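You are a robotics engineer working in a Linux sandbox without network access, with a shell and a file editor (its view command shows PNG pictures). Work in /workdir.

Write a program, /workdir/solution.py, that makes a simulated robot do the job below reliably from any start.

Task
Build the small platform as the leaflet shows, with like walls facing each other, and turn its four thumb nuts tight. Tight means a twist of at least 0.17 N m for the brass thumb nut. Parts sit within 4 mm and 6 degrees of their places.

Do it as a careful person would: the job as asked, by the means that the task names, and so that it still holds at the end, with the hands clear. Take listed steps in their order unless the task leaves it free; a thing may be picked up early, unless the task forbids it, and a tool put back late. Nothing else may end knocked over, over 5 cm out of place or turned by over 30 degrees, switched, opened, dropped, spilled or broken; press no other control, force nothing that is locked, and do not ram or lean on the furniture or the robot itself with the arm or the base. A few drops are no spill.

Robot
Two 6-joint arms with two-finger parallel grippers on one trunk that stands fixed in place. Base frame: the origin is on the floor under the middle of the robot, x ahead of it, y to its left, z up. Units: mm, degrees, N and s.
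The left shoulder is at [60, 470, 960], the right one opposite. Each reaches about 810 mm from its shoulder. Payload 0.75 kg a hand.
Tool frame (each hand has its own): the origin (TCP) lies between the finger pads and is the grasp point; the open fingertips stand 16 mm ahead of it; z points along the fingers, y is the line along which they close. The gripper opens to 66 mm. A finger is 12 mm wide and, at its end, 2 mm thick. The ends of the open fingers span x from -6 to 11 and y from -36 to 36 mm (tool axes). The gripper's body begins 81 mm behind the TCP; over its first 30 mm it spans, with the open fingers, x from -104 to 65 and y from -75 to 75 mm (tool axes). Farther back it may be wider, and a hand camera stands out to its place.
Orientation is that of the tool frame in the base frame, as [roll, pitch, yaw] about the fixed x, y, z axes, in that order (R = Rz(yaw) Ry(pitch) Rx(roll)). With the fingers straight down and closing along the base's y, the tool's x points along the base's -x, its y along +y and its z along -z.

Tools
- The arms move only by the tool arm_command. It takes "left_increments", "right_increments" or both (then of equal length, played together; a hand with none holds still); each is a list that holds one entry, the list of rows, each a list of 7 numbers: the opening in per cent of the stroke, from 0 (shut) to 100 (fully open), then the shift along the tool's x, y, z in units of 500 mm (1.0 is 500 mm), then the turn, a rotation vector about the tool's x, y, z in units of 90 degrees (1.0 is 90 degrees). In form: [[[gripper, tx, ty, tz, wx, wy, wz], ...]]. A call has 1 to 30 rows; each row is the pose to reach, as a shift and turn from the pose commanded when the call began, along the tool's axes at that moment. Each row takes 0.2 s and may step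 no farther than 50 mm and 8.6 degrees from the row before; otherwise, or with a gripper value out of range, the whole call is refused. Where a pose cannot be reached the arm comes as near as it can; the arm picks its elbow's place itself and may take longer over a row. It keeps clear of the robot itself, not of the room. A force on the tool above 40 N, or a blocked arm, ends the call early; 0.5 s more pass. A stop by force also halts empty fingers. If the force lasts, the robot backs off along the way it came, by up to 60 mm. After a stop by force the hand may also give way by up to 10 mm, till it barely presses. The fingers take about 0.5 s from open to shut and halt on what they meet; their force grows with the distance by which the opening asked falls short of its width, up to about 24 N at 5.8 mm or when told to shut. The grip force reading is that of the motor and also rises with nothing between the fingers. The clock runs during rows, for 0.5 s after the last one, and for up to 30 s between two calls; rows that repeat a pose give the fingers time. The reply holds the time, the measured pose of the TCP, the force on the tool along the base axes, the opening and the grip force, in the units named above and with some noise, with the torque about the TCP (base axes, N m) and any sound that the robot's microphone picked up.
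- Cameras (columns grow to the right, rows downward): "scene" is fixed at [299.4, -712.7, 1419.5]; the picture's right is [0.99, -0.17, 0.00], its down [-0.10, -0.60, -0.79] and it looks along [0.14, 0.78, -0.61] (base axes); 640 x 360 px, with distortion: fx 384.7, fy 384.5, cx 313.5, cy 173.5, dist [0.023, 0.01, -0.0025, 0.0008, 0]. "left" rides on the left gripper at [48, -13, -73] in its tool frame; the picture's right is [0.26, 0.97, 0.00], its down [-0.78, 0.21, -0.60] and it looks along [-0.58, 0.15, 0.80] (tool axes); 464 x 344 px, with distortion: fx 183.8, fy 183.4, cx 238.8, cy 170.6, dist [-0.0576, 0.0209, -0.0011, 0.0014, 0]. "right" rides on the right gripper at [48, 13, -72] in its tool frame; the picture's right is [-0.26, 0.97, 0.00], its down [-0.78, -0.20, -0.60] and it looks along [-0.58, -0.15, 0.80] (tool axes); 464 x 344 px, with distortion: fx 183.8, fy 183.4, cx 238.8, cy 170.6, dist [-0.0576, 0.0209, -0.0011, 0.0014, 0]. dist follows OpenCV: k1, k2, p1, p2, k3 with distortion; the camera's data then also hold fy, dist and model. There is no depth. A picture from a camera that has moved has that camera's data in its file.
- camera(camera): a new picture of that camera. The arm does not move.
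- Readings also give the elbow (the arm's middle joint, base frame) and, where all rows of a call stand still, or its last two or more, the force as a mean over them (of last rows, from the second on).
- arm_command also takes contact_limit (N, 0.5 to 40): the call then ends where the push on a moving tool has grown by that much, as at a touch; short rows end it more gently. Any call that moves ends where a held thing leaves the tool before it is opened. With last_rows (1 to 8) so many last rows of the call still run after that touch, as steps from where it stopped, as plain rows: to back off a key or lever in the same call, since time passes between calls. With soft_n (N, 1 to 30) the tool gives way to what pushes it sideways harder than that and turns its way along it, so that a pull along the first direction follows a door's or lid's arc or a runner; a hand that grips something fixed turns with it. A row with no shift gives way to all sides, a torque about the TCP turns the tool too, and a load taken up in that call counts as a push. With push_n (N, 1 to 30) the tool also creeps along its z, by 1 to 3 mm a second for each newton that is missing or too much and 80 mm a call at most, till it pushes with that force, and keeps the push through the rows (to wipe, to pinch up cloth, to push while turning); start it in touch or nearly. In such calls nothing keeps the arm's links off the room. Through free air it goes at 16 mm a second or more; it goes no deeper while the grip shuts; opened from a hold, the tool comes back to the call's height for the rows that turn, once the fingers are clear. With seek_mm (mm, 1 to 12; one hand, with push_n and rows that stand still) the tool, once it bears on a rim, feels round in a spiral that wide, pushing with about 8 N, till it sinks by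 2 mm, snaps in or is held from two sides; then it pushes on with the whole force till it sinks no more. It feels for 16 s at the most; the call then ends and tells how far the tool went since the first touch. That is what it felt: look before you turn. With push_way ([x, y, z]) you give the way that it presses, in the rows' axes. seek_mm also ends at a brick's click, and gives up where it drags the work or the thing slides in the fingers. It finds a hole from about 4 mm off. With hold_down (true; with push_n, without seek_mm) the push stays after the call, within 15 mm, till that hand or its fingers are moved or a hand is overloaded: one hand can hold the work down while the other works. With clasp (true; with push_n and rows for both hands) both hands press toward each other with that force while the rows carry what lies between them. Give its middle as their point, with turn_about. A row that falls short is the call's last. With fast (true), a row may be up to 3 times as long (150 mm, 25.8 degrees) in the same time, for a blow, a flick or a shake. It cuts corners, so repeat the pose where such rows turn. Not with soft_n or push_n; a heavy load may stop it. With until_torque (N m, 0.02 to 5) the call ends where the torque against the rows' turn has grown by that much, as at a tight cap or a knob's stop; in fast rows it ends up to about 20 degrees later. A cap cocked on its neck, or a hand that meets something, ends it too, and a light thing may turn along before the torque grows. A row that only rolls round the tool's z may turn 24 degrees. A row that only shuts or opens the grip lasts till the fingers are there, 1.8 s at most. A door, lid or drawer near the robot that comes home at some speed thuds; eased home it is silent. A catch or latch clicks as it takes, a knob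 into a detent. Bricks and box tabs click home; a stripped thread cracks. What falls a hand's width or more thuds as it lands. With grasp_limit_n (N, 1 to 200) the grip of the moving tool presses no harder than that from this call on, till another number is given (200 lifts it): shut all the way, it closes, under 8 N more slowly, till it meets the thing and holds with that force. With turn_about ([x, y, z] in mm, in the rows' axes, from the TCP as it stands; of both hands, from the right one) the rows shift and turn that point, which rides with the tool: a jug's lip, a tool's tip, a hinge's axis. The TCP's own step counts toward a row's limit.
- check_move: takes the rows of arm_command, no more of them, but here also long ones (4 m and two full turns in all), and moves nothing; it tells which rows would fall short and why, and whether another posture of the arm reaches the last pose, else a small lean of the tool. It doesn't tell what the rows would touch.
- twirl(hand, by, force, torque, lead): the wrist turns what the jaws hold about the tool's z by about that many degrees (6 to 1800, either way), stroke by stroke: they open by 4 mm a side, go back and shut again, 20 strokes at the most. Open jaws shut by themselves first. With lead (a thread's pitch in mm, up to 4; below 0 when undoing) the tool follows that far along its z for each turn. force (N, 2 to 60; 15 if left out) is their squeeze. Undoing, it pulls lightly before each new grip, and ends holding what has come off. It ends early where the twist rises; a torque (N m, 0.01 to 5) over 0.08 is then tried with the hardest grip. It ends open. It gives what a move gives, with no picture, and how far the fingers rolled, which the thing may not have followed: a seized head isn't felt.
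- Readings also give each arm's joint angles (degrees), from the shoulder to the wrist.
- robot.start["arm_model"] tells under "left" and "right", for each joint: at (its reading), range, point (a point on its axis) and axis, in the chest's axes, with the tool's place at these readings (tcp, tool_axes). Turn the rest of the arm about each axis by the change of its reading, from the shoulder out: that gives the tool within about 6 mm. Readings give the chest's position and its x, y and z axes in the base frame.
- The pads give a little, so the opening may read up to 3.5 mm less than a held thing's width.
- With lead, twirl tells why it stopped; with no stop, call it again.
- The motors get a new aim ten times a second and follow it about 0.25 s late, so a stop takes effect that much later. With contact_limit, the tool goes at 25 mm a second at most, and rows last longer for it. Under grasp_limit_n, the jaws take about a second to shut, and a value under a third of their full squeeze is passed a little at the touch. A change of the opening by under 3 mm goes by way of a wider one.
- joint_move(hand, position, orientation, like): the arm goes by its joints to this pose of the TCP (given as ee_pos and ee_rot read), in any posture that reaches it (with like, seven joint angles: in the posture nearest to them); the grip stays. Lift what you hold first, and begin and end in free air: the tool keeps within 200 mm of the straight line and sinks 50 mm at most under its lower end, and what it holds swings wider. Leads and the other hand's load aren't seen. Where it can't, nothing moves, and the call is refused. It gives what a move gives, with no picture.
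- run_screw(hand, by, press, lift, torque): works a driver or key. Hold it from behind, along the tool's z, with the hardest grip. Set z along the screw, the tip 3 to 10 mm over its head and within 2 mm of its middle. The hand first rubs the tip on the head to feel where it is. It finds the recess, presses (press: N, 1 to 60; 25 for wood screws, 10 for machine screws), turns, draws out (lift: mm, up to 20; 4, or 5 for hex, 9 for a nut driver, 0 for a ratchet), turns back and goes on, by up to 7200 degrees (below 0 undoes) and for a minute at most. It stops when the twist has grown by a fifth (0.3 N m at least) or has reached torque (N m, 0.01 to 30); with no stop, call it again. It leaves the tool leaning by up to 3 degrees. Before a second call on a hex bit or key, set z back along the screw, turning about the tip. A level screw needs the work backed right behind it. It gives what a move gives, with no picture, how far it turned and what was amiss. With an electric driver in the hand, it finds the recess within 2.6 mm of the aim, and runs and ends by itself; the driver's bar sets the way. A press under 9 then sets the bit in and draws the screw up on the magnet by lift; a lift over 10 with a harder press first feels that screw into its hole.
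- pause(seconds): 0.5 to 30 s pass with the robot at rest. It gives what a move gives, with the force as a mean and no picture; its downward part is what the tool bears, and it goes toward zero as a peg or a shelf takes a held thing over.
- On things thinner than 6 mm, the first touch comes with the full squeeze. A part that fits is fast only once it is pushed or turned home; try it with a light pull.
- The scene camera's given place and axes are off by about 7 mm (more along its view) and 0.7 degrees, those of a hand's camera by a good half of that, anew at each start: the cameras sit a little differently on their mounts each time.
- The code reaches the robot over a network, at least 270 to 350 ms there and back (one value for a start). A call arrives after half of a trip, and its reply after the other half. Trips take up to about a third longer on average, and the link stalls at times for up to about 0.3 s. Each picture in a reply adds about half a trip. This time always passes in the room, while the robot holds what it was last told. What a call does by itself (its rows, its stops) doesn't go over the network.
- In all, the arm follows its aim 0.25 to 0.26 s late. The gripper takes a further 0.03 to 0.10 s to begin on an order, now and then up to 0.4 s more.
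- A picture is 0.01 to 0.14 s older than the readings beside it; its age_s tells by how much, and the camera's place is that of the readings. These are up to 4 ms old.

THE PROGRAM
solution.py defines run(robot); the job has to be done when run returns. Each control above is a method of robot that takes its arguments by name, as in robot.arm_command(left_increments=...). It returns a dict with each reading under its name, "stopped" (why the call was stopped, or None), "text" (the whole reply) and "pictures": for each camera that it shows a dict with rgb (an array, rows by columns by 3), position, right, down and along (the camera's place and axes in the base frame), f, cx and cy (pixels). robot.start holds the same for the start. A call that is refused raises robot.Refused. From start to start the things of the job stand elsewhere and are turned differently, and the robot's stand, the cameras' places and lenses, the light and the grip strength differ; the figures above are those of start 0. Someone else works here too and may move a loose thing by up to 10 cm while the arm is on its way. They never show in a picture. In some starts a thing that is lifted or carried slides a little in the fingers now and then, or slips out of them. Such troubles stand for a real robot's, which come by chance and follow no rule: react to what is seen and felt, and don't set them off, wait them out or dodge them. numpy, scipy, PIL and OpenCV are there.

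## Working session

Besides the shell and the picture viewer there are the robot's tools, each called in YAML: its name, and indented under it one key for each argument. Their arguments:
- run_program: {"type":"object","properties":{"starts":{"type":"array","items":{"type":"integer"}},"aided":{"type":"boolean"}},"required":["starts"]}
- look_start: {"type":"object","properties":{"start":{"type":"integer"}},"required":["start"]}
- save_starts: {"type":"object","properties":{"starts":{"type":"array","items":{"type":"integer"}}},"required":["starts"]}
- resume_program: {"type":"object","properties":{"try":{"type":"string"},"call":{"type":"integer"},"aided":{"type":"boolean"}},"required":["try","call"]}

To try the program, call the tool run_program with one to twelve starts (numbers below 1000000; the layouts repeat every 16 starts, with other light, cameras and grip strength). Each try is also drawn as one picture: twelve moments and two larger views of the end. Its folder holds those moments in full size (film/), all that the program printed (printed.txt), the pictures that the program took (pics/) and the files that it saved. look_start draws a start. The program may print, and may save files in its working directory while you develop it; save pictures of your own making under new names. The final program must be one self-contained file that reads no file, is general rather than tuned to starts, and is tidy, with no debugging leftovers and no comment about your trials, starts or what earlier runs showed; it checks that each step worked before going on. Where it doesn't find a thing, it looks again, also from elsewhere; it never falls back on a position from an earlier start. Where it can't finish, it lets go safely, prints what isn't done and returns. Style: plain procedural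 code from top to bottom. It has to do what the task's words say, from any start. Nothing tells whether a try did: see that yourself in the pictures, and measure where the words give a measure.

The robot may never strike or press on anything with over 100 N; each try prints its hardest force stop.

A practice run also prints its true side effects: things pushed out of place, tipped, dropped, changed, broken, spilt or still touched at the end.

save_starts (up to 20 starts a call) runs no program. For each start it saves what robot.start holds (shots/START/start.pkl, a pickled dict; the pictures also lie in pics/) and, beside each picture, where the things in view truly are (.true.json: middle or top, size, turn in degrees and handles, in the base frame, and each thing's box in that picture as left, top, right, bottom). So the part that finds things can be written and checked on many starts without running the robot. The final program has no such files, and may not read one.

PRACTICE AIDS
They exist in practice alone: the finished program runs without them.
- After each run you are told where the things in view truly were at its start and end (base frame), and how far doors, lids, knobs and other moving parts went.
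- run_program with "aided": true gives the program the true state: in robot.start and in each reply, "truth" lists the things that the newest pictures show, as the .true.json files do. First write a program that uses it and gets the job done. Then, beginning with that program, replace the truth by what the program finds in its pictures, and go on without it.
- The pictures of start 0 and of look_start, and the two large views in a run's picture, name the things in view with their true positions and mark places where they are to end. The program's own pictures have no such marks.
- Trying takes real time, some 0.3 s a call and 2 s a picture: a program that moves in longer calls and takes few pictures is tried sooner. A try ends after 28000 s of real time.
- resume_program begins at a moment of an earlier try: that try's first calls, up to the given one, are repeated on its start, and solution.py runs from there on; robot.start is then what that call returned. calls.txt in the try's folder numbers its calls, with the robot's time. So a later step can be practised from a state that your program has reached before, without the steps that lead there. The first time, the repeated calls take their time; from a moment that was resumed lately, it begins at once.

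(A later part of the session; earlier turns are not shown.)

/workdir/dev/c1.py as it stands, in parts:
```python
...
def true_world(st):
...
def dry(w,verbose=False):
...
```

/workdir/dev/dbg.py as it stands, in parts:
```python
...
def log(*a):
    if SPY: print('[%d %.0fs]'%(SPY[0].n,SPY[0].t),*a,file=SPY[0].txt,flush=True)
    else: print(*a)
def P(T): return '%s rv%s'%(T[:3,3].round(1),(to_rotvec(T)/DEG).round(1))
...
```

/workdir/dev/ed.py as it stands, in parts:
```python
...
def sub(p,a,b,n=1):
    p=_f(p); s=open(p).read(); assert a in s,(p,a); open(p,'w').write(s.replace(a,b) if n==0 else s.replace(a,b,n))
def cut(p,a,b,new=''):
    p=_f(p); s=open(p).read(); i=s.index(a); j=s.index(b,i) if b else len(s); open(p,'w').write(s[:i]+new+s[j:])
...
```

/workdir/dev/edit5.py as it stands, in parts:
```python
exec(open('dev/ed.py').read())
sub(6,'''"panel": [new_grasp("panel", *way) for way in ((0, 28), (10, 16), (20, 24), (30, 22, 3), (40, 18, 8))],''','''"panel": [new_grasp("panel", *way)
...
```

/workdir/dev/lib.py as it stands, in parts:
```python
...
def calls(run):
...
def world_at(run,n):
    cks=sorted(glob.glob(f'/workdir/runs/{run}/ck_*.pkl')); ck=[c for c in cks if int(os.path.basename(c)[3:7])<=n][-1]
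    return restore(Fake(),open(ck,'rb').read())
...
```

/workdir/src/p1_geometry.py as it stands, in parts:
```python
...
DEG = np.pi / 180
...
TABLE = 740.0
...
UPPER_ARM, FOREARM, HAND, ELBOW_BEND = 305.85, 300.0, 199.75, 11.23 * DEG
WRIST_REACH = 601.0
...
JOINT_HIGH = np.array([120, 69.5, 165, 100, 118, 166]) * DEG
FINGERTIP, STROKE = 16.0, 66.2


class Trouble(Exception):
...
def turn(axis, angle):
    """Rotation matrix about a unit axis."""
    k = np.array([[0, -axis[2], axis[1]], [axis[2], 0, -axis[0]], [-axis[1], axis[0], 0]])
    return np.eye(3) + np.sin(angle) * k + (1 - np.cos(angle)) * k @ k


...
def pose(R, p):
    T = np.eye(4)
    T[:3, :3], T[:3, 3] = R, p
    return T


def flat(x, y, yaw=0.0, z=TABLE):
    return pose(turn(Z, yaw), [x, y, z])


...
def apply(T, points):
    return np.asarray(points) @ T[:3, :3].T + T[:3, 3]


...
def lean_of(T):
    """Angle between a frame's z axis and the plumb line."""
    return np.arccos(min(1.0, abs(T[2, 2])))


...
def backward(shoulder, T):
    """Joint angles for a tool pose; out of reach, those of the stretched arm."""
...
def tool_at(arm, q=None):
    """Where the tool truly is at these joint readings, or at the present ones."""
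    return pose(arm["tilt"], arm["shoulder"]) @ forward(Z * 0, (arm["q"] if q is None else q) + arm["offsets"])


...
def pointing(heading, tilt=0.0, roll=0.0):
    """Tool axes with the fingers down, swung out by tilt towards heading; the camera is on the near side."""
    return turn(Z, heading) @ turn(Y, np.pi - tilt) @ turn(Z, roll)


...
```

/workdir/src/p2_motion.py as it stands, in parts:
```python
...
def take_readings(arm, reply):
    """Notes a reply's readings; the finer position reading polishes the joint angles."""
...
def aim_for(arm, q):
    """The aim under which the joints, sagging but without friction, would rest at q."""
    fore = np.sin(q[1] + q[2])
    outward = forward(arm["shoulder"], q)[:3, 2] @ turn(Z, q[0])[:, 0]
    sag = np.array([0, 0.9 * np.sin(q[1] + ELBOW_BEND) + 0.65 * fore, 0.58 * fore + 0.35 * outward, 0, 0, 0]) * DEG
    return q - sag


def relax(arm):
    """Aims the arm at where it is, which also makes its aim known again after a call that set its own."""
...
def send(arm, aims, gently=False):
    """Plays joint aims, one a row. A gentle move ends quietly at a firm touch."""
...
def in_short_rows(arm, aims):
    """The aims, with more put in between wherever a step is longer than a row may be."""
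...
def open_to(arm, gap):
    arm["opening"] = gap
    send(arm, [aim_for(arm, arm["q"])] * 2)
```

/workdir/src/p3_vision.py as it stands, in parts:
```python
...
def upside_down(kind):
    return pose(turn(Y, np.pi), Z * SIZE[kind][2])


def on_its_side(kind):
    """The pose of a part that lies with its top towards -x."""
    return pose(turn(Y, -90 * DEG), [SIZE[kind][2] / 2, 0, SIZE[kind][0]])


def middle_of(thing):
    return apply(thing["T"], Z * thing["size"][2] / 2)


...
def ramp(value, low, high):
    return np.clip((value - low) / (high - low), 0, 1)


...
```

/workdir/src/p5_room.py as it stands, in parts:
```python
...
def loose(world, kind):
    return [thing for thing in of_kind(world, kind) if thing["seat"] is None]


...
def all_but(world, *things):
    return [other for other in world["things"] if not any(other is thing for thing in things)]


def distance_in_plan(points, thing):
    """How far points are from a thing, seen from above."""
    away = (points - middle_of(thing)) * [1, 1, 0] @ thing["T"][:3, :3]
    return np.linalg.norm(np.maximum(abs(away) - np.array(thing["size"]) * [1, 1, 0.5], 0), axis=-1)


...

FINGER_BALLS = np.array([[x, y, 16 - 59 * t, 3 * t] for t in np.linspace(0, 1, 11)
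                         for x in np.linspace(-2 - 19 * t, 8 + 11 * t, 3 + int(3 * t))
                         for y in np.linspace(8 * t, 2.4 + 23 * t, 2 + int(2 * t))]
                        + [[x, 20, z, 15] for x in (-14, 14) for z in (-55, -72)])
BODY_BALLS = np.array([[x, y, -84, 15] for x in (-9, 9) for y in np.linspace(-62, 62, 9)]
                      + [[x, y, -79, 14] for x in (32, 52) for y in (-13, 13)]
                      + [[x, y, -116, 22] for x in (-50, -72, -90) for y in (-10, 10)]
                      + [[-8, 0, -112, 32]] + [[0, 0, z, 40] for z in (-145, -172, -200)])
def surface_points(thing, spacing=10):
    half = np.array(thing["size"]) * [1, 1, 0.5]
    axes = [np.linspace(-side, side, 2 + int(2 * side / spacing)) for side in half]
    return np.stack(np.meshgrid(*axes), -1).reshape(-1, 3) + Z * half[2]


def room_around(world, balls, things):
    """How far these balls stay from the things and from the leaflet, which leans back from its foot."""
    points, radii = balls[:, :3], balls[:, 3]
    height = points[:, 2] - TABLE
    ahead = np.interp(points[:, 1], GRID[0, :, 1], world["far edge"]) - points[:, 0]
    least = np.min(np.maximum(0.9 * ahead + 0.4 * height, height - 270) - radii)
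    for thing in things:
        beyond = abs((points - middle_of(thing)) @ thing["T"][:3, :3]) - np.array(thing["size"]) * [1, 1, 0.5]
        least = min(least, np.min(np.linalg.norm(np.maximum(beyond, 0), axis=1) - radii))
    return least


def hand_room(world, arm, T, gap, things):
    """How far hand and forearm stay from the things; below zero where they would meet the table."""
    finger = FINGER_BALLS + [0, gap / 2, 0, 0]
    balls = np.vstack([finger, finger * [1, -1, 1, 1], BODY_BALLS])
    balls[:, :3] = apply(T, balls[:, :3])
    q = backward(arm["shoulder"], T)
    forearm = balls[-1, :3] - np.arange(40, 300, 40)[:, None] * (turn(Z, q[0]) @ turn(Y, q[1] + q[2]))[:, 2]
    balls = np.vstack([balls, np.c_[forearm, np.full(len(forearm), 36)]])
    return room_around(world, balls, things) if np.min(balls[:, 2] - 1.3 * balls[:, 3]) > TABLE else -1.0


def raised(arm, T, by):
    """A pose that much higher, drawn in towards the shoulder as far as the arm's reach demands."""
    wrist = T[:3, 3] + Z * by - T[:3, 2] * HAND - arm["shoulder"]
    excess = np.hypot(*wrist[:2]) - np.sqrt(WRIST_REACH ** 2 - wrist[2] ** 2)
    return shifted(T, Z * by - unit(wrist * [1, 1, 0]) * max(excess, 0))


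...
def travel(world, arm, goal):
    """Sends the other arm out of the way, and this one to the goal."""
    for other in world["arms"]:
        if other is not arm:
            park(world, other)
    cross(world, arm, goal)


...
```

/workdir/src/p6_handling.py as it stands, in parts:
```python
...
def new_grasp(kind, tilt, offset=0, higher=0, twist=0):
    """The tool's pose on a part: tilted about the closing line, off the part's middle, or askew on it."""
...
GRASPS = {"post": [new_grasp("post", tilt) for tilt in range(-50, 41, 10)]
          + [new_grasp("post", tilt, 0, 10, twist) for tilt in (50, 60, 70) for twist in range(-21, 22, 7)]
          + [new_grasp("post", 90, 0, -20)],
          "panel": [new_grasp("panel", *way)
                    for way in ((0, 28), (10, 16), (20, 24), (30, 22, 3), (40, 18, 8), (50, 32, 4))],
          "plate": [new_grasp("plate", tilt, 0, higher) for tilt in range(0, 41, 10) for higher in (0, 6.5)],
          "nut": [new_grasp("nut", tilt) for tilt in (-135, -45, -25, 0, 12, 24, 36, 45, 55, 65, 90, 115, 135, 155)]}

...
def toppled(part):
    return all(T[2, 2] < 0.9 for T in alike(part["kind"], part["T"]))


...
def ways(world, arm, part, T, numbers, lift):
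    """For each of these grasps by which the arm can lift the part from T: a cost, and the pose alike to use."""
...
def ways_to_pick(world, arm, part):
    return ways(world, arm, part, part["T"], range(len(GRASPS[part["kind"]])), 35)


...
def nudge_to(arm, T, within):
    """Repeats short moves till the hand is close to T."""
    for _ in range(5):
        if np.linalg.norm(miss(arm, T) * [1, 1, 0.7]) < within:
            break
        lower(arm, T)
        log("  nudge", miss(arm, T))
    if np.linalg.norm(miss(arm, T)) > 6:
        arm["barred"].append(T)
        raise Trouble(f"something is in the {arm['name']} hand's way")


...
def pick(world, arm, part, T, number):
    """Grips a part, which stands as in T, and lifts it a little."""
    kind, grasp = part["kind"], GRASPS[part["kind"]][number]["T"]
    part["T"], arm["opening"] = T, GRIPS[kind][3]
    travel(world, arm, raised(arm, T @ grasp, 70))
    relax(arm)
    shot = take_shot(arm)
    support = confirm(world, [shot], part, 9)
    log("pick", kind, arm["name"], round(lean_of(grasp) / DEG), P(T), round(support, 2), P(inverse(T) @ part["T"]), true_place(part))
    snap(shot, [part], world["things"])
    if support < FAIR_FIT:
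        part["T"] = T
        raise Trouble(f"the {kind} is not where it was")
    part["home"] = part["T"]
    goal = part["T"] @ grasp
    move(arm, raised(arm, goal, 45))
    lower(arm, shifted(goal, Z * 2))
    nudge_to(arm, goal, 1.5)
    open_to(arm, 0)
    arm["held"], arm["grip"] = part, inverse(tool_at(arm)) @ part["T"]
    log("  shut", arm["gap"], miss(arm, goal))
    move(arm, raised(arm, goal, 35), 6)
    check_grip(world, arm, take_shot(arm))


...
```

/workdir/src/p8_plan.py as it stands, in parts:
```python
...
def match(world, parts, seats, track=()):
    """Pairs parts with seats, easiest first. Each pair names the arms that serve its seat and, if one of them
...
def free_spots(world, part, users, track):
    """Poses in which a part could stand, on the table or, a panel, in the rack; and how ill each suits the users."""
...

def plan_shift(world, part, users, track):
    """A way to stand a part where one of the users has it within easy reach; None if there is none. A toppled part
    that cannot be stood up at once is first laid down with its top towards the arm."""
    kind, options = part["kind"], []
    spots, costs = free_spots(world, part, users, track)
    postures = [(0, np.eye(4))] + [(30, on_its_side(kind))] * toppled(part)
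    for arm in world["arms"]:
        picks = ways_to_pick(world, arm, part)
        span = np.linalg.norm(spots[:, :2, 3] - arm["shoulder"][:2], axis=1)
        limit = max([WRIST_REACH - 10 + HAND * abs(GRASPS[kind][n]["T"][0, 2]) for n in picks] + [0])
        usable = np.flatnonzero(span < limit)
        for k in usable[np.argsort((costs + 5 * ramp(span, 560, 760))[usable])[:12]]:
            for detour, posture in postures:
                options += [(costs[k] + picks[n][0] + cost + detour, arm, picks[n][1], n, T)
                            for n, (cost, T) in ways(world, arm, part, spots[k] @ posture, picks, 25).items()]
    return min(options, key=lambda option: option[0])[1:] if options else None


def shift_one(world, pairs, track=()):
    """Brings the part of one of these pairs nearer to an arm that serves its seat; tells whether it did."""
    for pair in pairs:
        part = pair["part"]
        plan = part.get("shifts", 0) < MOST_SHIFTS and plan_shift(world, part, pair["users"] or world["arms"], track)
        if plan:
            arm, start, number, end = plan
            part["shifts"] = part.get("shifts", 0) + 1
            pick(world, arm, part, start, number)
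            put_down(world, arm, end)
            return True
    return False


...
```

```bash
cd /workdir && cp -r src src_ctx6
cat dev/ed.py; cat dev/lib.py | head -60; cat dev/build.sh dev/lg.sh dev/dry.sh
python3 - <<'E'
exec(open('dev/ed.py').read())
sub(1,'FINGERTIP, STROKE = 16.0, 66.2\n','FINGERTIP, STROKE = 16.0, 66.2\nSTAND_FRONT, STAND_TOP, COLUMN_RADIUS = 170.0, 832.0, 80.0\n')
cut(5,'def hand_room','def raised','''def room_from_robot(arm, balls):
    """How far these balls stay outside the margin that the robot keeps round its stand and the arm's column."""
    stand = np.linalg.norm(np.maximum(balls[:, [0, 2]] - [STAND_FRONT, STAND_TOP], 0), axis=1)
    column = np.linalg.norm(balls[:, :2] - arm["shoulder"][:2], axis=1) - COLUMN_RADIUS
    return np.min(np.minimum(stand, column) - balls[:, 3]) - 10


def hand_room(world, arm, T, gap, things):
    """How far hand and forearm stay from the things; below zero where they would meet the table or the robot."""
    finger = FINGER_BALLS + [0, gap / 2, 0, 0]
    hand = np.vstack([finger, finger * [1, -1, 1, 1], BODY_BALLS])
    hand[:, :3] = apply(T, hand[:, :3])
    if np.min(hand[:, 2] - 1.3 * hand[:, 3]) < TABLE:
        return -1.0
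    q = backward(arm["shoulder"], T)
    forearm = hand[-1, :3] - np.arange(40, 300, 40)[:, None] * (turn(Z, q[0]) @ turn(Y, q[1] + q[2]))[:, 2]
    balls = np.vstack([hand, np.c_[forearm, np.full(len(forearm), 36)]])
    return min(room_around(world, balls, things), room_from_robot(arm, hand))


''')
sub(2,'    send(arm, [aim_for(arm, arm["q"])] * 2)','    send(arm, in_short_rows(arm, [aim_for(arm, arm["q"])] * 2))')
sub(6,'''        arm["barred"].append(T)
''','''        arm["barred"].append(T)
        relax(arm)
''')
sub(6,'travel(world, arm, raised(arm, T @ grasp, 70))','travel(world, arm, raised(arm, T @ grasp, np.interp(lean_of(T @ grasp) / DEG, [20, 45], [70, 45])))')
E
grep -n "def raised" -B3 src/p5_room.py
```

```text
import os; os.chdir('/workdir')
def sub(p,a,b,n=1):
    p=_f(p); s=open(p).read(); assert a in s,(p,a); open(p,'w').write(s.replace(a,b) if n==0 else s.replace(a,b,n))
def cut(p,a,b,new=''):
    p=_f(p); s=open(p).read(); i=s.index(a); j=s.index(b,i) if b else len(s); open(p,'w').write(s[:i]+new+s[j:])
def _f(p):
    import glob
    return glob.glob('src/p%s_*.py'%p)[0] if isinstance(p,int) else p
import os; os.environ['OPENBLAS_NUM_THREADS']='1'
import glob,pickle,json,sys,time
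for f in sorted(glob.glob('/workdir/src/p[0-9]*.py'))+['/workdir/dev/dbg.py']: exec(compile(open(f).read(),f,'exec'))
def calls(run):
    out=[]
    with open(f'/workdir/runs/{run}/log.pkl','rb') as f:
        while True:
            try: out.append(pickle.load(f))
            except EOFError: break
    pics=sorted((p for p in glob.glob(f'/workdir/runs/{run}/pics/*.png') if '/000_' not in p),key=lambda p:int(os.path.basename(p).split('_')[0]))
    for c,p in zip([c for c in out if c['name']=='camera'],pics): c['file']=p
    return out
class Fake:
    Refused=KeyError
    def pause(s,**k): return dict(s.start,stopped=None)
    joint_move=pause
def load(run):
    cs=calls(run); rb=Fake(); rb.start=cs[0]['r']
    arms={n:new_arm(rb,n) for n in('left','right')}; shots=[]; truth={}
    for c in cs:
        if 't' in c['r']:
            for a in arms.values(): take_readings(a,c['r'])
        if c['name']=='camera':
            cam=c['kw']['camera']
            for t in c['r'].get('truth',[]): truth[t['name'],tuple(t['centre'])]=t
            if cam!='scene':
                s=new_shot(arms[cam],dict(c['r']['pictures'][cam],rgb=cv2.imread(c['file'])[...,::-1].copy())); s['tag']=c['tag']; s['file']=c['file']; shots.append(s)
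    return list(arms.values()),shots,list(truth.values())
def sheet(name,ims,cols=4):
    H=max(i.shape[0] for i in ims);W=max(i.shape[1] for i in ims); rows=(len(ims)+cols-1)//cols
    o=np.zeros((rows*H,cols*W,3),np.uint8)
    for k,i in enumerate(ims): o[k//cols*H:k//cols*H+i.shape[0],k%cols*W:k%cols*W+i.shape[1]]=i if i.ndim==3 else i[...,None]
    cv2.imwrite('/workdir/v/'+name+'.png',o)
def loadcal(st):
    arms,shots,truth=load('010_start%s'%st); cal,B=pickle.load(open(f'/workdir/runs/010_start{st}/cal.pkl','rb'))
    for a,(o,s,m) in zip(arms,cal): a.update(offsets=o,shoulder=s,mount=m)
    for s in shots: place_shot(s); mask_fingers(s)
    return arms,shots,truth,new_thing('base',B)
def show(arms):
    for a in arms:
        n=new_arm(a['robot'],a['name']); print('   ',a['name'],a['offsets']/DEG,a['shoulder']-SHOULDER[a['name']],a['mount'][:3,3]-n['mount'][:3,3],to_rotvec(a['mount']@inverse(n['mount']))/DEG)
def series(run,name):
    """commanded joints, read joints, joint torques per call"""
    side=1 if name=='right' else -1; sh=SHOULDER[name]; C=None; out=[]
    for c in calls(run):
        kw,r=c['kw'],c['r']
        if c['name']=='joint_move' and kw['hand']==name: C=pose(Rotation.from_euler('xyz',kw['orientation'],degrees=True).as_matrix(),kw['position'])
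        elif name+'_increments' in kw and C is not None:
            row=np.array(kw[name+'_increments'][0][-1]); C=C@pose(from_rotvec(row[4:]*90*DEG),row[1:4]*500)
        if 't' not in r or C is None: continue
        q=np.delete(r[name+'_joint angles'],2)*[side,1,1,side,1,side]*DEG; T=forward(sh,q)
        J=np.array([np.r_[(forward(sh,q+e)[:3,3]-T[:3,3])/1000,to_rotvec(forward(sh,q+e)@inverse(T))] for e in np.eye(6)*1e-5])*1e5
        out.append((backward(sh,C)/DEG,q/DEG,J@np.r_[r[name+'_wrist_force'],r[name+'_ft_torque']]))
    return [np.array(v) for v in zip(*out)]
def plot(name,panels,W=1500,H=190):
    ims=[]
    for curves in panels:
        im=np.full((H,W,3),255,np.uint8); lo=min(np.min(c) for c in curves); hi=max(np.max(c) for c in curves)+1e-9
        for c,col in zip(curves,[(255,0,0),(0,0,255),(0,160,0),(0,0,0)]):
            p=np.c_[np.linspace(60,W-5,len(c)),H-8-(np.array(c)-lo)/(hi-lo)*(H-16)]; cv2.polylines(im,[p.astype(np.int32)],False,col,1,16)
#!/bin/sh
# build.sh [dev files...]
cd /workdir && cat src/p[0-9]*.py "$@" > solution.py && python3 -c "import ast;ast.parse(open('solution.py').read())" && wc -l solution.py
#!/bin/sh
# lg.sh run from to
awk -v a=$2 -v b=$3 '{n=substr($1,2)+0} n>=a && n<=b' /workdir/runs/$1/log.txt | grep -v -E "CHECKPOINT|nudge|awkward${4:+|$4}" | sed 's/np.float64//g; s/  */ /g; s/\[ /[/g; s/ \]/]/g; s/ [0-9]*s\]/]/' | cut -c1-170
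#!/bin/sh
cd /workdir; python3 dev/c1.py 0 1 2 3 4 5 6 7 > /tmp/a.txt 2>&1 & python3 dev/c1.py 8 9 10 11 12 13 14 15 > /tmp/b.txt 2>&1; wait; cat /tmp/a.txt /tmp/b.txt | sed -E 's/shift ([a-zA-Z0-9]+)\([^)]*\)/s:\1/g'
78-    return min(room_around(world, balls, things), room_from_robot(arm, hand))
79-
80-
81:def raised(arm, T, by):
```

```bash
cd /workdir && cat > dev/h1.py <<'E'
__name__='x'
exec(open('/workdir/dev/c1.py').read())
w=true_world(7)
for nut in loose(w,'nut'):
    print(P(nut['T']),[{round(lean_of(GRASPS['nut'][n]['T'])/DEG*np.sign(GRASPS['nut'][n]['T'][0,2])):round(c,1) for n,(c,T) in ways_to_pick(w,a,nut).items()} for a in w['arms']])
# which tool tilts are free at a nut on the table?
w['things']=[]; a=w['arms'][0]
for z in (8,12):
  for t in range(-70,71,5):
    R=pointing(0,t*DEG); T=pose(R,np.array([460,470,TABLE+z+2])-R@[3,0,12])
    print(z,t,hand_room(w,a,T,44,[])>0,end=' | ')
  print()
E
python3 dev/h1.py
```

```text
[409. 314. 740.] rv[0. 0. 0.] [{-25: np.float64(5.8), 0: np.float64(1.1), 12: np.float64(1.6), 24: np.float64(4.9)}, {}]
[321.  71. 740.] rv[0. 0. 0.] [{-25: np.float64(3.4), 0: np.float64(3.0), 12: np.float64(1.6), 24: np.float64(1.9), 36: np.float64(5.6), 45: np.float64(6.4)}, {12: np.float64(0.5), 24: np.float64(0.9), 36: np.float64(5.3), 45: np.float64(6.8)}]
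[232. -92. 740.] rv[0. 0. 0.] [{-25: np.float64(5.6), 0: np.float64(1.7), 12: np.float64(1.4), 24: np.float64(2.1), 36: np.float64(4.4)}, {-45: np.float64(7.2), -25: np.float64(2.3), 0: np.float64(0.4), 12: np.float64(0.6), 24: np.float64(1.8), 36: np.float64(3.4), 45: np.float64(6.2), 55: np.float64(11.0)}]
[280. -43. 740.] rv[0. 0. 0.] [{0: np.float64(0.1), 12: np.float64(0.3), 24: np.float64(1.8), 36: np.float64(6.2), 45: np.float64(8.2)}, {0: np.float64(0.0), 12: np.float64(0.3), 24: np.float64(1.8), 36: np.float64(6.6)}]
8 -70 False | 8 -65 False | 8 -60 False | 8 -55 False | 8 -50 False | 8 -45 True | 8 -40 True | 8 -35 True | 8 -30 True | 8 -25 True | 8 -20 True | 8 -15 True | 8 -10 True | 8 -5 True | 8 0 True | 8 5 True | 8 10 True | 8 15 True | 8 20 True | 8 25 True | 8 30 True | 8 35 True | 8 40 True | 8 45 True | 8 50 True | 8 55 True | 8 60 False | 8 65 False | 8 70 False | 
12 -70 False | 12 -65 False | 12 -60 False | 12 -55 False | 12 -50 False | 12 -45 True | 12 -40 True | 12 -35 True | 12 -30 True | 12 -25 True | 12 -20 True | 12 -15 True | 12 -10 True | 12 -5 True | 12 0 True | 12 5 True | 12 10 True | 12 15 True | 12 20 True | 12 25 True | 12 30 True | 12 35 True | 12 40 True | 12 45 True | 12 50 True | 12 55 True | 12 60 False | 12 65 False | 12 70 False | 
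```

```bash
cd /workdir && grep -n -B6 "in the .* hand's way" runs/025_start{6,7,10,14}/log.txt | grep -v CHECK | cut -c1-200 | sed 's/runs.025_//; s/log.txt//' | grep -E "way|pick|put" | head -30; cat > dev/h2.py <<'E'
exec(open('/workdir/dev/lib.py').read())
import re
for st in (6,7,10,14):
    run='025_start%d'%st; cs=calls(run)
    for l in open(f'/workdir/runs/{run}/log.txt'):
        m=re.match(r"\[(\d+) .*in the (\w+) hand's way",l)
        if m:
            n=int(m[1]); w=world_at(run,n); a=[a for a in w['arms'] if a['name']==m[2]][0]; take_readings(a,cs[n-1]['r'])
            T=tool_at(a); print(st,n,m[2],T[:3,3].round(),round(lean_of(T)/DEG),round(hand_room(w,a,T,a['gap'],[]),1))
E
python3 dev/h2.py
```

```text
start6/-88-[155 351s] pick post right 60 [382.  -89.1 752.5] rv[ 115.2   22.4 -115.2] 0.83 [ 0.  -1.2 -0.1] rv[ 0.4  0.  -0. ] T(-5.8 0.6 0.5 y-68 t90)
start6/:94:[162 378s] TROUBLE in tidy something is in the right hand's way
start6/-159-[246 549s] pick post right 60 [384.1 -89.4 752.5] rv[ 115.5   22.  -115.5] 0.76 [ 0.  -1.2 -0. ] rv[-0.4 -0.   0. ] T(-4.7 1.0 0.5 y-68 t90)
start6/:165:[253 576s] TROUBLE in tidy something is in the right hand's way
start6/-205-[319 721s] pick post right 60 [383.9 -89.7 752.5] rv[ 115.2   22.5 -115.2] 0.82 [ 0.  -1.5 -0.4] rv[ 0.5  0.  -0. ] T(-4.8 1.4 0.5 y-68 t90)
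start6/:211:[326 748s] TROUBLE in tidy something is in the right hand's way
start7/-188-[303 613s] pick nut right 0 [231.4 -92.3 740. ] rv[ 0.   0.  68.5] 0.95 [-0.3  0.1  0. ] rv[0. 0. 0.] T(-0.8 -0.5 0.0 y99 t0)
start7/:194:[310 635s] TROUBLE something is in the right hand's way
start14/-134-[236 515s] pick nut left 45 [285.4 256.8 752. ] rv[ 122.3   10.2 -122.3] 0.9 [ 0.  -0.4  0.8] rv[-0.2 -0.   0. ] T(-1.3 2.7 0.0 y-81 t90)
start14/:140:[243 560s] TROUBLE in tidy something is in the left hand's way
start14/-175-[286 651s] pick nut left 45 [285.2 256.1 752. ] rv[ 123.5    8.  -123.5] 0.89 [ 0.  -1.1  0.5] rv[-2.6 -0.   0. ] T(-1.2 2.7 0.0 y-81 t90)
start14/:181:[293 697s] TROUBLE in tidy something is in the left hand's way
6 162 right [ 295. -123.  802.] 30 -5.7
6 253 right [ 297. -124.  802.] 29 -5.2
6 326 right [ 298. -122.  803.] 30 -6.3
7 310 right [232. -90. 792.] 0 -1.8
14 243 left [268. 254. 840.] 45 -5.1
14 293 left [267. 252. 839.] 45 -5.4
```

```bash
cd /workdir && python3 - <<'E'
exec(open('dev/ed.py').read())
sub(6,'(-135, -45, -25, 0, 12, 24, 36, 45, 55, 65, 90, 115, 135, 155)','(-130, -90, -40, -25, 0, 12, 24, 36, 50, 65, 90, 115, 140)')
cut(8,'def plan_shift','def shift_one','''def ways_to_leave(world, arm, part, spot, numbers):
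    """Grasp, cost and pose for each way to stand a part on a spot or, if it has toppled, to lay it there so that it
    can be stood up next."""
    found = [(number, cost, T) for number, (cost, T) in ways(world, arm, part, spot, numbers, 25).items()]
    for yaw in (0, np.pi) * (toppled(part) and not found):
        lying = spot @ flat(0, 0, yaw, 0) @ on_its_side(part["kind"])
        if ways(world, arm, part, spot, ways(world, arm, part, lying, range(len(GRASPS[part["kind"]])), 35), 25):
            found += [(number, cost + 30, T) for number, (cost, T) in ways(world, arm, part, lying, numbers, 25).items()]
    return found


def plan_shift(world, part, users, track):
    """A way to put a part where one of the users has it within easy reach; None if there is none."""
    spots, costs = free_spots(world, part, users, track)
    options = []
    for arm in world["arms"]:
        picks = ways_to_pick(world, arm, part)
        span = np.linalg.norm(spots[:, :2, 3] - arm["shoulder"][:2], axis=1)
        limit = max([WRIST_REACH - 10 + HAND * abs(GRASPS[part["kind"]][n]["T"][0, 2]) for n in picks] + [0])
        usable = np.flatnonzero(span < limit)
        ranked = usable[np.argsort((costs + 5 * ramp(span, 560, 760))[usable])]
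        for k in np.r_[ranked[:8], ranked[8:120:16]]:
            options += [(costs[k] + picks[n][0] + cost, arm, picks[n][1], n, T)
                        for n, cost, T in ways_to_leave(world, arm, part, spots[k], picks)]
    return min(options, key=lambda option: option[0])[1:] if options else None


''')
E
cat > dev/h3.py <<'E'
__name__='x'
exec(open('/workdir/dev/c1.py').read())
log=lambda *a:None
rng=np.random.default_rng(int(sys.argv[1]))
for trial in range(int(sys.argv[2])):
    st=rng.integers(16); w=true_world(st); kind,post=[('nut','side'),('nut','down'),('post','side')][trial%3]
    p=loose(w,kind)[0]; home=p['T'][:2,3].copy()
    while True:
        xy=home+rng.normal(size=2)*70
        p['T']=flat(*xy,rng.uniform(0,6.3))@(on_its_side(kind) if post=='side' else upside_down(kind))
        pts=apply(p['T'],surface_points(p))
        if pts[:,0].min()>w['near edge'][0] and min(distance_in_plan(pts,t).min() for t in all_but(w,p))>2: break
    room=min(distance_in_plan(pts,t).min() for t in all_but(w,p))
    out=[]; t=time.time()
    for _ in range(5):
        if not toppled(p): out.append('OK'); break
        pl=plan_shift(w,p,w['arms'],())
        if not pl: out.append('NOPLAN picks=%s'%[len(ways_to_pick(w,a,p)) for a in w['arms']]); break
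        a,s,n,T=pl; G=GRASPS[kind][n]['T']; out.append('%s%d'%(a['name'][0],np.arctan2(G[0,2],-G[2,2])/DEG)); p['T']=T
    print(st,kind,post,xy.round(),'room',round(room),*out,'%.0fs'%(time.time()-t),flush=True)
E
(python3 dev/h3.py 1 21 > /tmp/a.txt 2>&1 & python3 dev/h3.py 2 21 > /tmp/b.txt 2>&1; wait); cat /tmp/a.txt /tmp/b.txt | sort -k2,3
```

```text
1 nut down [265. 309.] room 159 NOPLAN picks=[2, 0] 1s
12 nut down [449. 215.] room 24 NOPLAN picks=[0, 0] 0s
13 nut down [410. 101.] room 5 NOPLAN picks=[2, 0] 1s
3 nut down [306. 116.] room 44 NOPLAN picks=[2, 2] 2s
4 nut down [346. 291.] room 37 NOPLAN picks=[2, 0] 1s
4 nut down [435. 276.] room 33 NOPLAN picks=[2, 0] 1s
4 nut down [457. 180.] room 9 NOPLAN picks=[2, 0] 1s
5 nut down [311. 205.] room 74 NOPLAN picks=[2, 0] 1s
5 nut down [381. 306.] room 10 NOPLAN picks=[2, 0] 1s
6 nut down [364. 205.] room 47 NOPLAN picks=[2, 0] 1s
8 nut down [618. 302.] room 72 NOPLAN picks=[2, 0] 1s
8 nut down [642. 206.] room 83 NOPLAN picks=[2, 0] 1s
8 nut down [646. 222.] room 91 NOPLAN picks=[2, 0] 1s
9 nut down [300. 189.] room 36 NOPLAN picks=[2, 0] 1s
0 nut side [478.  91.] room 37 l50 OK 1s
10 nut side [293. 280.] room 63 NOPLAN picks=[2, 0] 1s
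12 nut side [391. 294.] room 20 NOPLAN picks=[0, 0] 0s
12 nut side [476. 249.] room 40 l65 l50 OK 2s
13 nut side [346. 133.] room 70 l-40 OK 2s
14 nut side [634. 464.] room 91 NOPLAN picks=[5, 0] 1s
15 nut side [317. 280.] room 92 l90 l50 OK 2s
2 nut side [431. 415.] room 54 l90 l50 OK 2s
2 nut side [459. 363.] room 3 NOPLAN picks=[0, 0] 0s
2 nut side [461. 467.] room 91 l-40 OK 2s
7 nut side [373. 199.] room 11 NOPLAN picks=[0, 0] 0s
7 nut side [411. 352.] room 20 NOPLAN picks=[1, 0] 1s
8 nut side [715. 262.] room 165 NOPLAN picks=[0, 0] 0s
9 nut side [275. 227.] room 54 l65 l50 OK 3s
0 post side [ 762. -172.] room 81 NOPLAN picks=[0, 0] 0s
1 post side [ 280. -196.] room 52 r-40 OK 4s
1 post side [293. -42.] room 66 l-49 OK 2s
10 post side [ 315. -110.] room 11 r-40 OK 3s
11 post side [ 592. -118.] room 111 r49 OK 1s
12 post side [577. -74.] room 42 r-49 OK 0s
14 post side [ 321. -177.] room 4 r-49 OK 2s
15 post side [611. -48.] room 22 NOPLAN picks=[0, 0] 0s
15 post side [622. 155.] room 18 NOPLAN picks=[0, 0] 0s
15 post side [634. -45.] room 30 NOPLAN picks=[0, 0] 0s
4 post side [ 454. -219.] room 41 r59 OK 1s
6 post side [483. -95.] room 29 NOPLAN picks=[0, 0] 1s
7 post side [ 293. -116.] room 12 l-40 OK 2s
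7 post side [317. -89.] room 5 r-49 OK 1s
```

```bash
cd /workdir && python3 - <<'E'
exec(open('dev/ed.py').read())
sub(8,'''    for yaw in (0, np.pi) * (toppled(part) and not found):
        lying = spot @ flat(0, 0, yaw, 0)''','''    for yaw in range(30, 360, 60) if toppled(part) and not found else ():
        lying = spot @ flat(0, 0, yaw * DEG, 0)''')
sub(6,'''+ [new_grasp("post", 90, 0, -20)],''','''+ [new_grasp("post", 90, 0, -20, twist) for twist in (-20, 0, 20)],''')
E
(python3 dev/h3.py 1 21 > /tmp/a.txt 2>&1 & python3 dev/h3.py 2 21 > /tmp/b.txt 2>&1; wait); cat /tmp/a.txt /tmp/b.txt | sort -k2,3
```

```text
1 nut down [265. 309.] room 159 l-130 l-40 OK 7s
12 nut down [449. 215.] room 24 NOPLAN picks=[0, 0] 0s
13 nut down [410. 101.] room 5 l-130 l-40 OK 18s
3 nut down [306. 116.] room 44 l-130 l-40 OK 11s
4 nut down [346. 291.] room 37 l-130 l50 OK 10s
4 nut down [435. 276.] room 33 l-130 l50 OK 12s
4 nut down [457. 180.] room 9 l-130 l50 OK 7s
5 nut down [311. 205.] room 74 NOPLAN picks=[2, 0] 6s
5 nut down [381. 306.] room 10 NOPLAN picks=[2, 0] 6s
6 nut down [364. 205.] room 47 l-130 l50 OK 8s
8 nut down [618. 302.] room 72 l-130 l-40 OK 6s
8 nut down [642. 206.] room 83 l-130 l-40 OK 6s
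8 nut down [646. 222.] room 91 l-130 l-40 OK 10s
9 nut down [300. 189.] room 36 l-130 l50 OK 5s
0 nut side [478.  91.] room 37 l50 OK 1s
10 nut side [293. 280.] room 63 l90 l-40 OK 7s
12 nut side [391. 294.] room 20 NOPLAN picks=[0, 0] 0s
12 nut side [476. 249.] room 40 l65 l50 OK 15s
13 nut side [346. 133.] room 70 l-40 OK 2s
14 nut side [634. 464.] room 91 l90 l-40 OK 6s
15 nut side [317. 280.] room 92 l90 l50 OK 8s
2 nut side [431. 415.] room 54 l90 l-40 OK 8s
2 nut side [459. 363.] room 3 NOPLAN picks=[0, 0] 0s
2 nut side [461. 467.] room 91 l-40 OK 2s
7 nut side [373. 199.] room 11 NOPLAN picks=[0, 0] 0s
7 nut side [411. 352.] room 20 l-130 l-40 OK 6s
8 nut side [715. 262.] room 165 NOPLAN picks=[0, 0] 0s
9 nut side [275. 227.] room 54 l65 l50 OK 13s
0 post side [ 762. -172.] room 81 NOPLAN picks=[0, 0] 0s
1 post side [ 280. -196.] room 52 r-40 OK 5s
1 post side [293. -42.] room 66 l-49 OK 2s
10 post side [ 315. -110.] room 11 r-40 OK 1s
11 post side [ 592. -118.] room 111 r49 OK 1s
12 post side [577. -74.] room 42 r-49 OK 0s
14 post side [ 321. -177.] room 4 r-49 OK 2s
15 post side [611. -48.] room 22 NOPLAN picks=[0, 0] 0s
15 post side [622. 155.] room 18 NOPLAN picks=[0, 0] 0s
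15 post side [634. -45.] room 30 NOPLAN picks=[0, 0] 0s
4 post side [ 454. -219.] room 41 r59 OK 1s
6 post side [483. -95.] room 29 NOPLAN picks=[0, 0] 1s
7 post side [ 293. -116.] room 12 l-40 OK 1s
7 post side [317. -89.] room 5 r-49 OK 1s
```

```bash
cd /workdir && time (BACK=4 NOISE=1 timeout 570 dev/dry.sh) | cut -c1-330
```

```text
real	9m30.019s
user	0m0.004s
sys	0m0.007s
```

```bash
cd /workdir && pgrep -fa c1.py; cat /tmp/a.txt /tmp/b.txt | sed -E 's/shift ([a-zA-Z0-9]+)\([^)]*\)/s:\1/g' | cut -c1-330
```

```text
0 s:pL20 s:nL0 s:nL0 PULL[201, 148]>(390,28,0) poR0 poL10 poR20 poR40 paL10 paL20 paL10 paL10 plR20 nuL0 nuL0 nuR12 nuR24 t0 t0 t2 t0 190s
1 s:nL0 PULL[211, 113]>(327,64,0) PULL[31, 10]>(340,35,-9) poR0 poR10 poR30 poL30 paL10 paL10 paL10 paL10 plR10 nuR0 nuL0 nuL0 nuR12 t0 t0 t0 t0 102s
2 s:pR0 s:pL0 PULL[190, 174]>(378,69,0) PULL[23, 24]>(390,32,-10) poR0 poL0 poR20 poL20 paL10 paL10 paL10 paL20 plR20 nuR0 nuL0 nuL12 nuR36 t0 t0 t0 t0 100s
3 s:nL0 PULL[159, 75]>(352,26,-16) poR0 poR10 poL10 poR30 paL10 paL10 paL10 paL10 plR10 nuL0 nuL12 nuR12 nuR24 t0 t0 t0 t0 69s
8 s:pR0 s:pL50 s:nR0 s:nR0 PULL[208, 179]>(380,34,0) PULL[20, 3]>(384,24,-4) poR0 poL10 poR20 poR30 paL10 paL20 paL10 paL10 plR10 nuR0 nuL0 nuR12 nuL24 t0 t0 t0 t0 192s
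9 s:pR0 PULL[53, 36]>(326,33,-5) poR0 poR10 poR30 poR30 paL10 paL10 paL10 paL10 plR10 nuR0 nuL0 nuL0 nuR0 t0 t0 t0 t0 90s
10 s:nL0 PULL[80, 57]>(384,113,-30) poL10 poR20 poR20 poL40 paL10 paL10 paL10 paL10 plR30 nuL0 nuL0 nuR12 nuR24 t0 t0 t0 t0 76s
11 poR20 poL20 poL20 poL30 paL10 paL10 paL10 paL10 plR40 nuL0 nuL0 nuL12 TROUBLE no nut is to be had for the next step 68s
```

```bash
cd /workdir && grep -h "END cpu" runs/024_*/log.txt; uptime; cat > dev/h4.py <<'E'
__name__='x'
exec(open('/workdir/dev/c1.py').read())
import cProfile,pstats
w=true_world(7); pr=cProfile.Profile(); pr.enable(); print(dry(w)); pr.disable()
pstats.Stats(pr).sort_stats('cumtime').print_stats(22)
E
python3 dev/h4.py | cut -c1-150 | head -40
```

```text
[1097 2469s] END cpu 224
[821 1823s] END cpu 115
[892 2047s] END cpu 150
[2186 3494s] END cpu 143
[1477 3010s] END cpu 153
[1139 2545s] END cpu 165
[1038 1933s] END cpu 127
[889 1720s] END cpu 97
 22:06:40 up  8:42,  0 users,  load average: 1.35, 1.70, 1.23
shift pL0(354,232>390,500) shift pL0(302,120>370,400) shift nR12(321,71>570,-320) PULL[196, 117]>(307,98,-11) poL0 poL0 poR10 poL40 paL10 paL10 paL10 
         54406906 function calls (52589742 primitive calls) in 169.618 seconds

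   Ordered by: cumulative time
   List reduced from 288 to 22 due to restriction <22>

   ncalls  tottime  percall  cumtime  percall filename:lineno(function)
        1    0.000    0.000  169.617  169.617 <string>:23(dry)
       21    0.002    0.000  169.617    8.077 /workdir/src/p9_job.py:98(advance)
      827    0.938    0.001  150.136    0.182 /workdir/src/p6_handling.py:54(ways)
1840515/25375    0.658    0.000  134.971    0.005 {built-in method builtins.min}
   107862    0.517    0.000  134.747    0.001 /workdir/src/p6_handling.py:72(<genexpr>)
    89885    4.063    0.000  129.414    0.001 /workdir/src/p5_room.py:68(hand_room)
    88859   42.636    0.000   99.654    0.001 /workdir/src/p5_room.py:49(room_around)
       55    0.020    0.000   98.179    1.785 /workdir/src/p8_plan.py:16(match)
      522    0.003    0.000   83.007    0.159 /workdir/src/p6_handling.py:80(ways_to_pick)
       21    0.001    0.000   82.368    3.922 /workdir/src/p8_plan.py:98(hindrances)
      230    0.005    0.000   49.137    0.214 /workdir/src/p6_handling.py:84(ways_to_seat)
       21    0.127    0.006   48.553    2.312 /workdir/src/p8_plan.py:198(plan_pull)
21960/19960    0.026    0.000   27.407    0.001 {built-in method builtins.any}
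      188    0.000    0.000   27.310    0.145 /workdir/src/p8_plan.py:202(<genexpr>)
  4082618   22.714    0.000   22.714    0.000 {method 'reduce' of 'numpy.ufunc' objects}
       21    0.000    0.000   19.768    0.941 /workdir/src/p8_plan.py:84(shift_one)
        3    0.002    0.001   19.767    6.589 /workdir/src/p8_plan.py:68(plan_shift)
       80    7.935    0.099   18.671    0.233 /workdir/src/p8_plan.py:175(pull_costs)
       75    0.001    0.000   18.026    0.240 /workdir/src/p8_plan.py:57(ways_to_leave)
   174155    6.318    0.000   15.949    0.000 /workdir/src/p1_geometry.py:118(backward)
  1728074    6.483    0.000   13.659    0.000 /workdir/src/p3_vision.py:113(middle_of)
```

```bash
cd /workdir && python3 - <<'E'
exec(open('dev/ed.py').read())
sub(5,'''    for thing in things:
        beyond = abs((points - middle_of(thing)) @ thing["T"][:3, :3]) - np.array(thing["size"]) * [1, 1, 0.5]
        least = min(least, np.min(np.linalg.norm(np.maximum(beyond, 0), axis=1) - radii))
    return least
''','''    low, high = (points - radii[:, None]).min(0), (points + radii[:, None]).max(0)
    for thing in things:
        middle, half = middle_of(thing), np.multiply(thing["size"], [1, 1, 0.5])
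        if np.all(np.maximum(low - middle, middle - high) - abs(thing["T"][:3, :3]) @ half < AMPLE):
            beyond = np.maximum(abs((points - middle) @ thing["T"][:3, :3]) - half, 0)
            least = min(least, np.min(np.linalg.norm(beyond, axis=1) - radii))
    return min(least, AMPLE)
''')
sub(5,'FINGER_BALLS = ','AMPLE = 20.0\nFINGER_BALLS = ')
E
python3 dev/h4.py | cut -c1-250 | head -16;  python3 dev/c1.py 4 5 6 > /tmp/a.txt 2>&1 & python3 dev/c1.py 12 13 14 15 > /tmp/b.txt 2>&1; wait;  cat /tmp/a.txt /tmp/b.txt | sed -E 's/shift ([a-zA-Z0-9]+)\([^)]*\)/s:\1/g' | cut -c1-330
```

```text
shift pL0(354,232>390,500) shift pL0(302,120>370,400) shift nR12(321,71>570,-320) PULL[196, 117]>(307,98,-11) poL0 poL0 poR10 poL40 paL10 paL10 paL10 paL10 plR20 nuL0 nuR0 nuR12 nuL0 t0 t0 t0 t0
         43034499 function calls (42504335 primitive calls) in 104.207 seconds

   Ordered by: cumulative time
   List reduced from 288 to 22 due to restriction <22>

   ncalls  tottime  percall  cumtime  percall filename:lineno(function)
        1    0.000    0.000  104.207  104.207 <string>:23(dry)
       21    0.002    0.000  104.207    4.962 /workdir/src/p9_job.py:98(advance)
      827    0.718    0.001   91.099    0.110 /workdir/src/p6_handling.py:54(ways)
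553515/25375    0.230    0.000   79.478    0.003 {built-in method builtins.min}
   107862    0.371    0.000   79.287    0.001 /workdir/src/p6_handling.py:72(<genexpr>)
    89885    3.096    0.000   75.412    0.001 /workdir/src/p5_room.py:72(hand_room)
       55    0.016    0.000   61.569    1.119 /workdir/src/p8_plan.py:16(match)
    88859   23.066    0.000   52.732    0.001 /workdir/src/p5_room.py:50(room_around)
      522    0.003    0.000   52.669    0.101 /workdir/src/p6_handling.py:80(ways_to_pick)
4 s:pL10 s:pR50 s:nL0 s:nL0 PULL[221, 111]>(376,43,2) PULL[10, 8]>(377,33,-3) poR0 poL10 poR20 poR30 paL10 paL10 paL10 paL10 plR20 nuL0 nuL0 nuL12 nuL24 t0 t0 t0 t0 75s
5 s:pL0 s:nR12 s:nR12 PULL[101, 143]>(361,17,-13) poR0 poR10 poL10 poR20 paL10 paL10 paL10 paL10 plR10 nuR0 nuR0 nuL0 nuL12 t0 t0 t0 t0 52s
6 s:pR0 s:nL0 PULL[52, 118]>(374,15,-11) poR0 poR10 poL10 poR30 s:nR50 paL10 paL10 paL10 paL10 plR10 nuL0 nuR0 nuL12 nuL12 t0 t0 t0 t0 68s
12 s:pR0 s:pR10 PULL[19, 108]>(395,7,-2) s:nL50 poR0 poL20 poR20 poR40 paL10 paL30 paL10 paL20 plR10 nuL0 nuL12 nuR12 nuL12 t0 t0 t0 t0 72s
13 s:nL0 PULL[203, 79]>(364,53,0) s:pL60 PULL[29, 21]>(380,14,-11) poR0 poR10 poL10 poR30 paL10 paL20 paL10 paL40 plR10 nuR0 nuL0 nuR12 nuL12 t0 t0 t0 t0 60s
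14 s:pR10 PULL[97, 222]>(320,56,0) poR0 poR10 poL10 poR30 paL10 paL10 paL10 paL10 plR10 nuR0 nuL0 nuL12 nuR12 t0 t0 t0 t0 47s
15 s:pL50 PULL[75, 32]>(376,11,-4) poR10 poL10 poR30 poR30 paL10 paL20 paL10 paL10 plR10 nuR0 nuL0 nuL12 nuR12 t0 t0 t0 t0 47s
```

```bash
cd /workdir; dev/build.sh dev/dbg.py; df -h /workdir | tail -1; du -sh runs
```

```text
2087 solution.py
/dev/vda        252G  3.8G   78G   5% /
2.2G	runs
```

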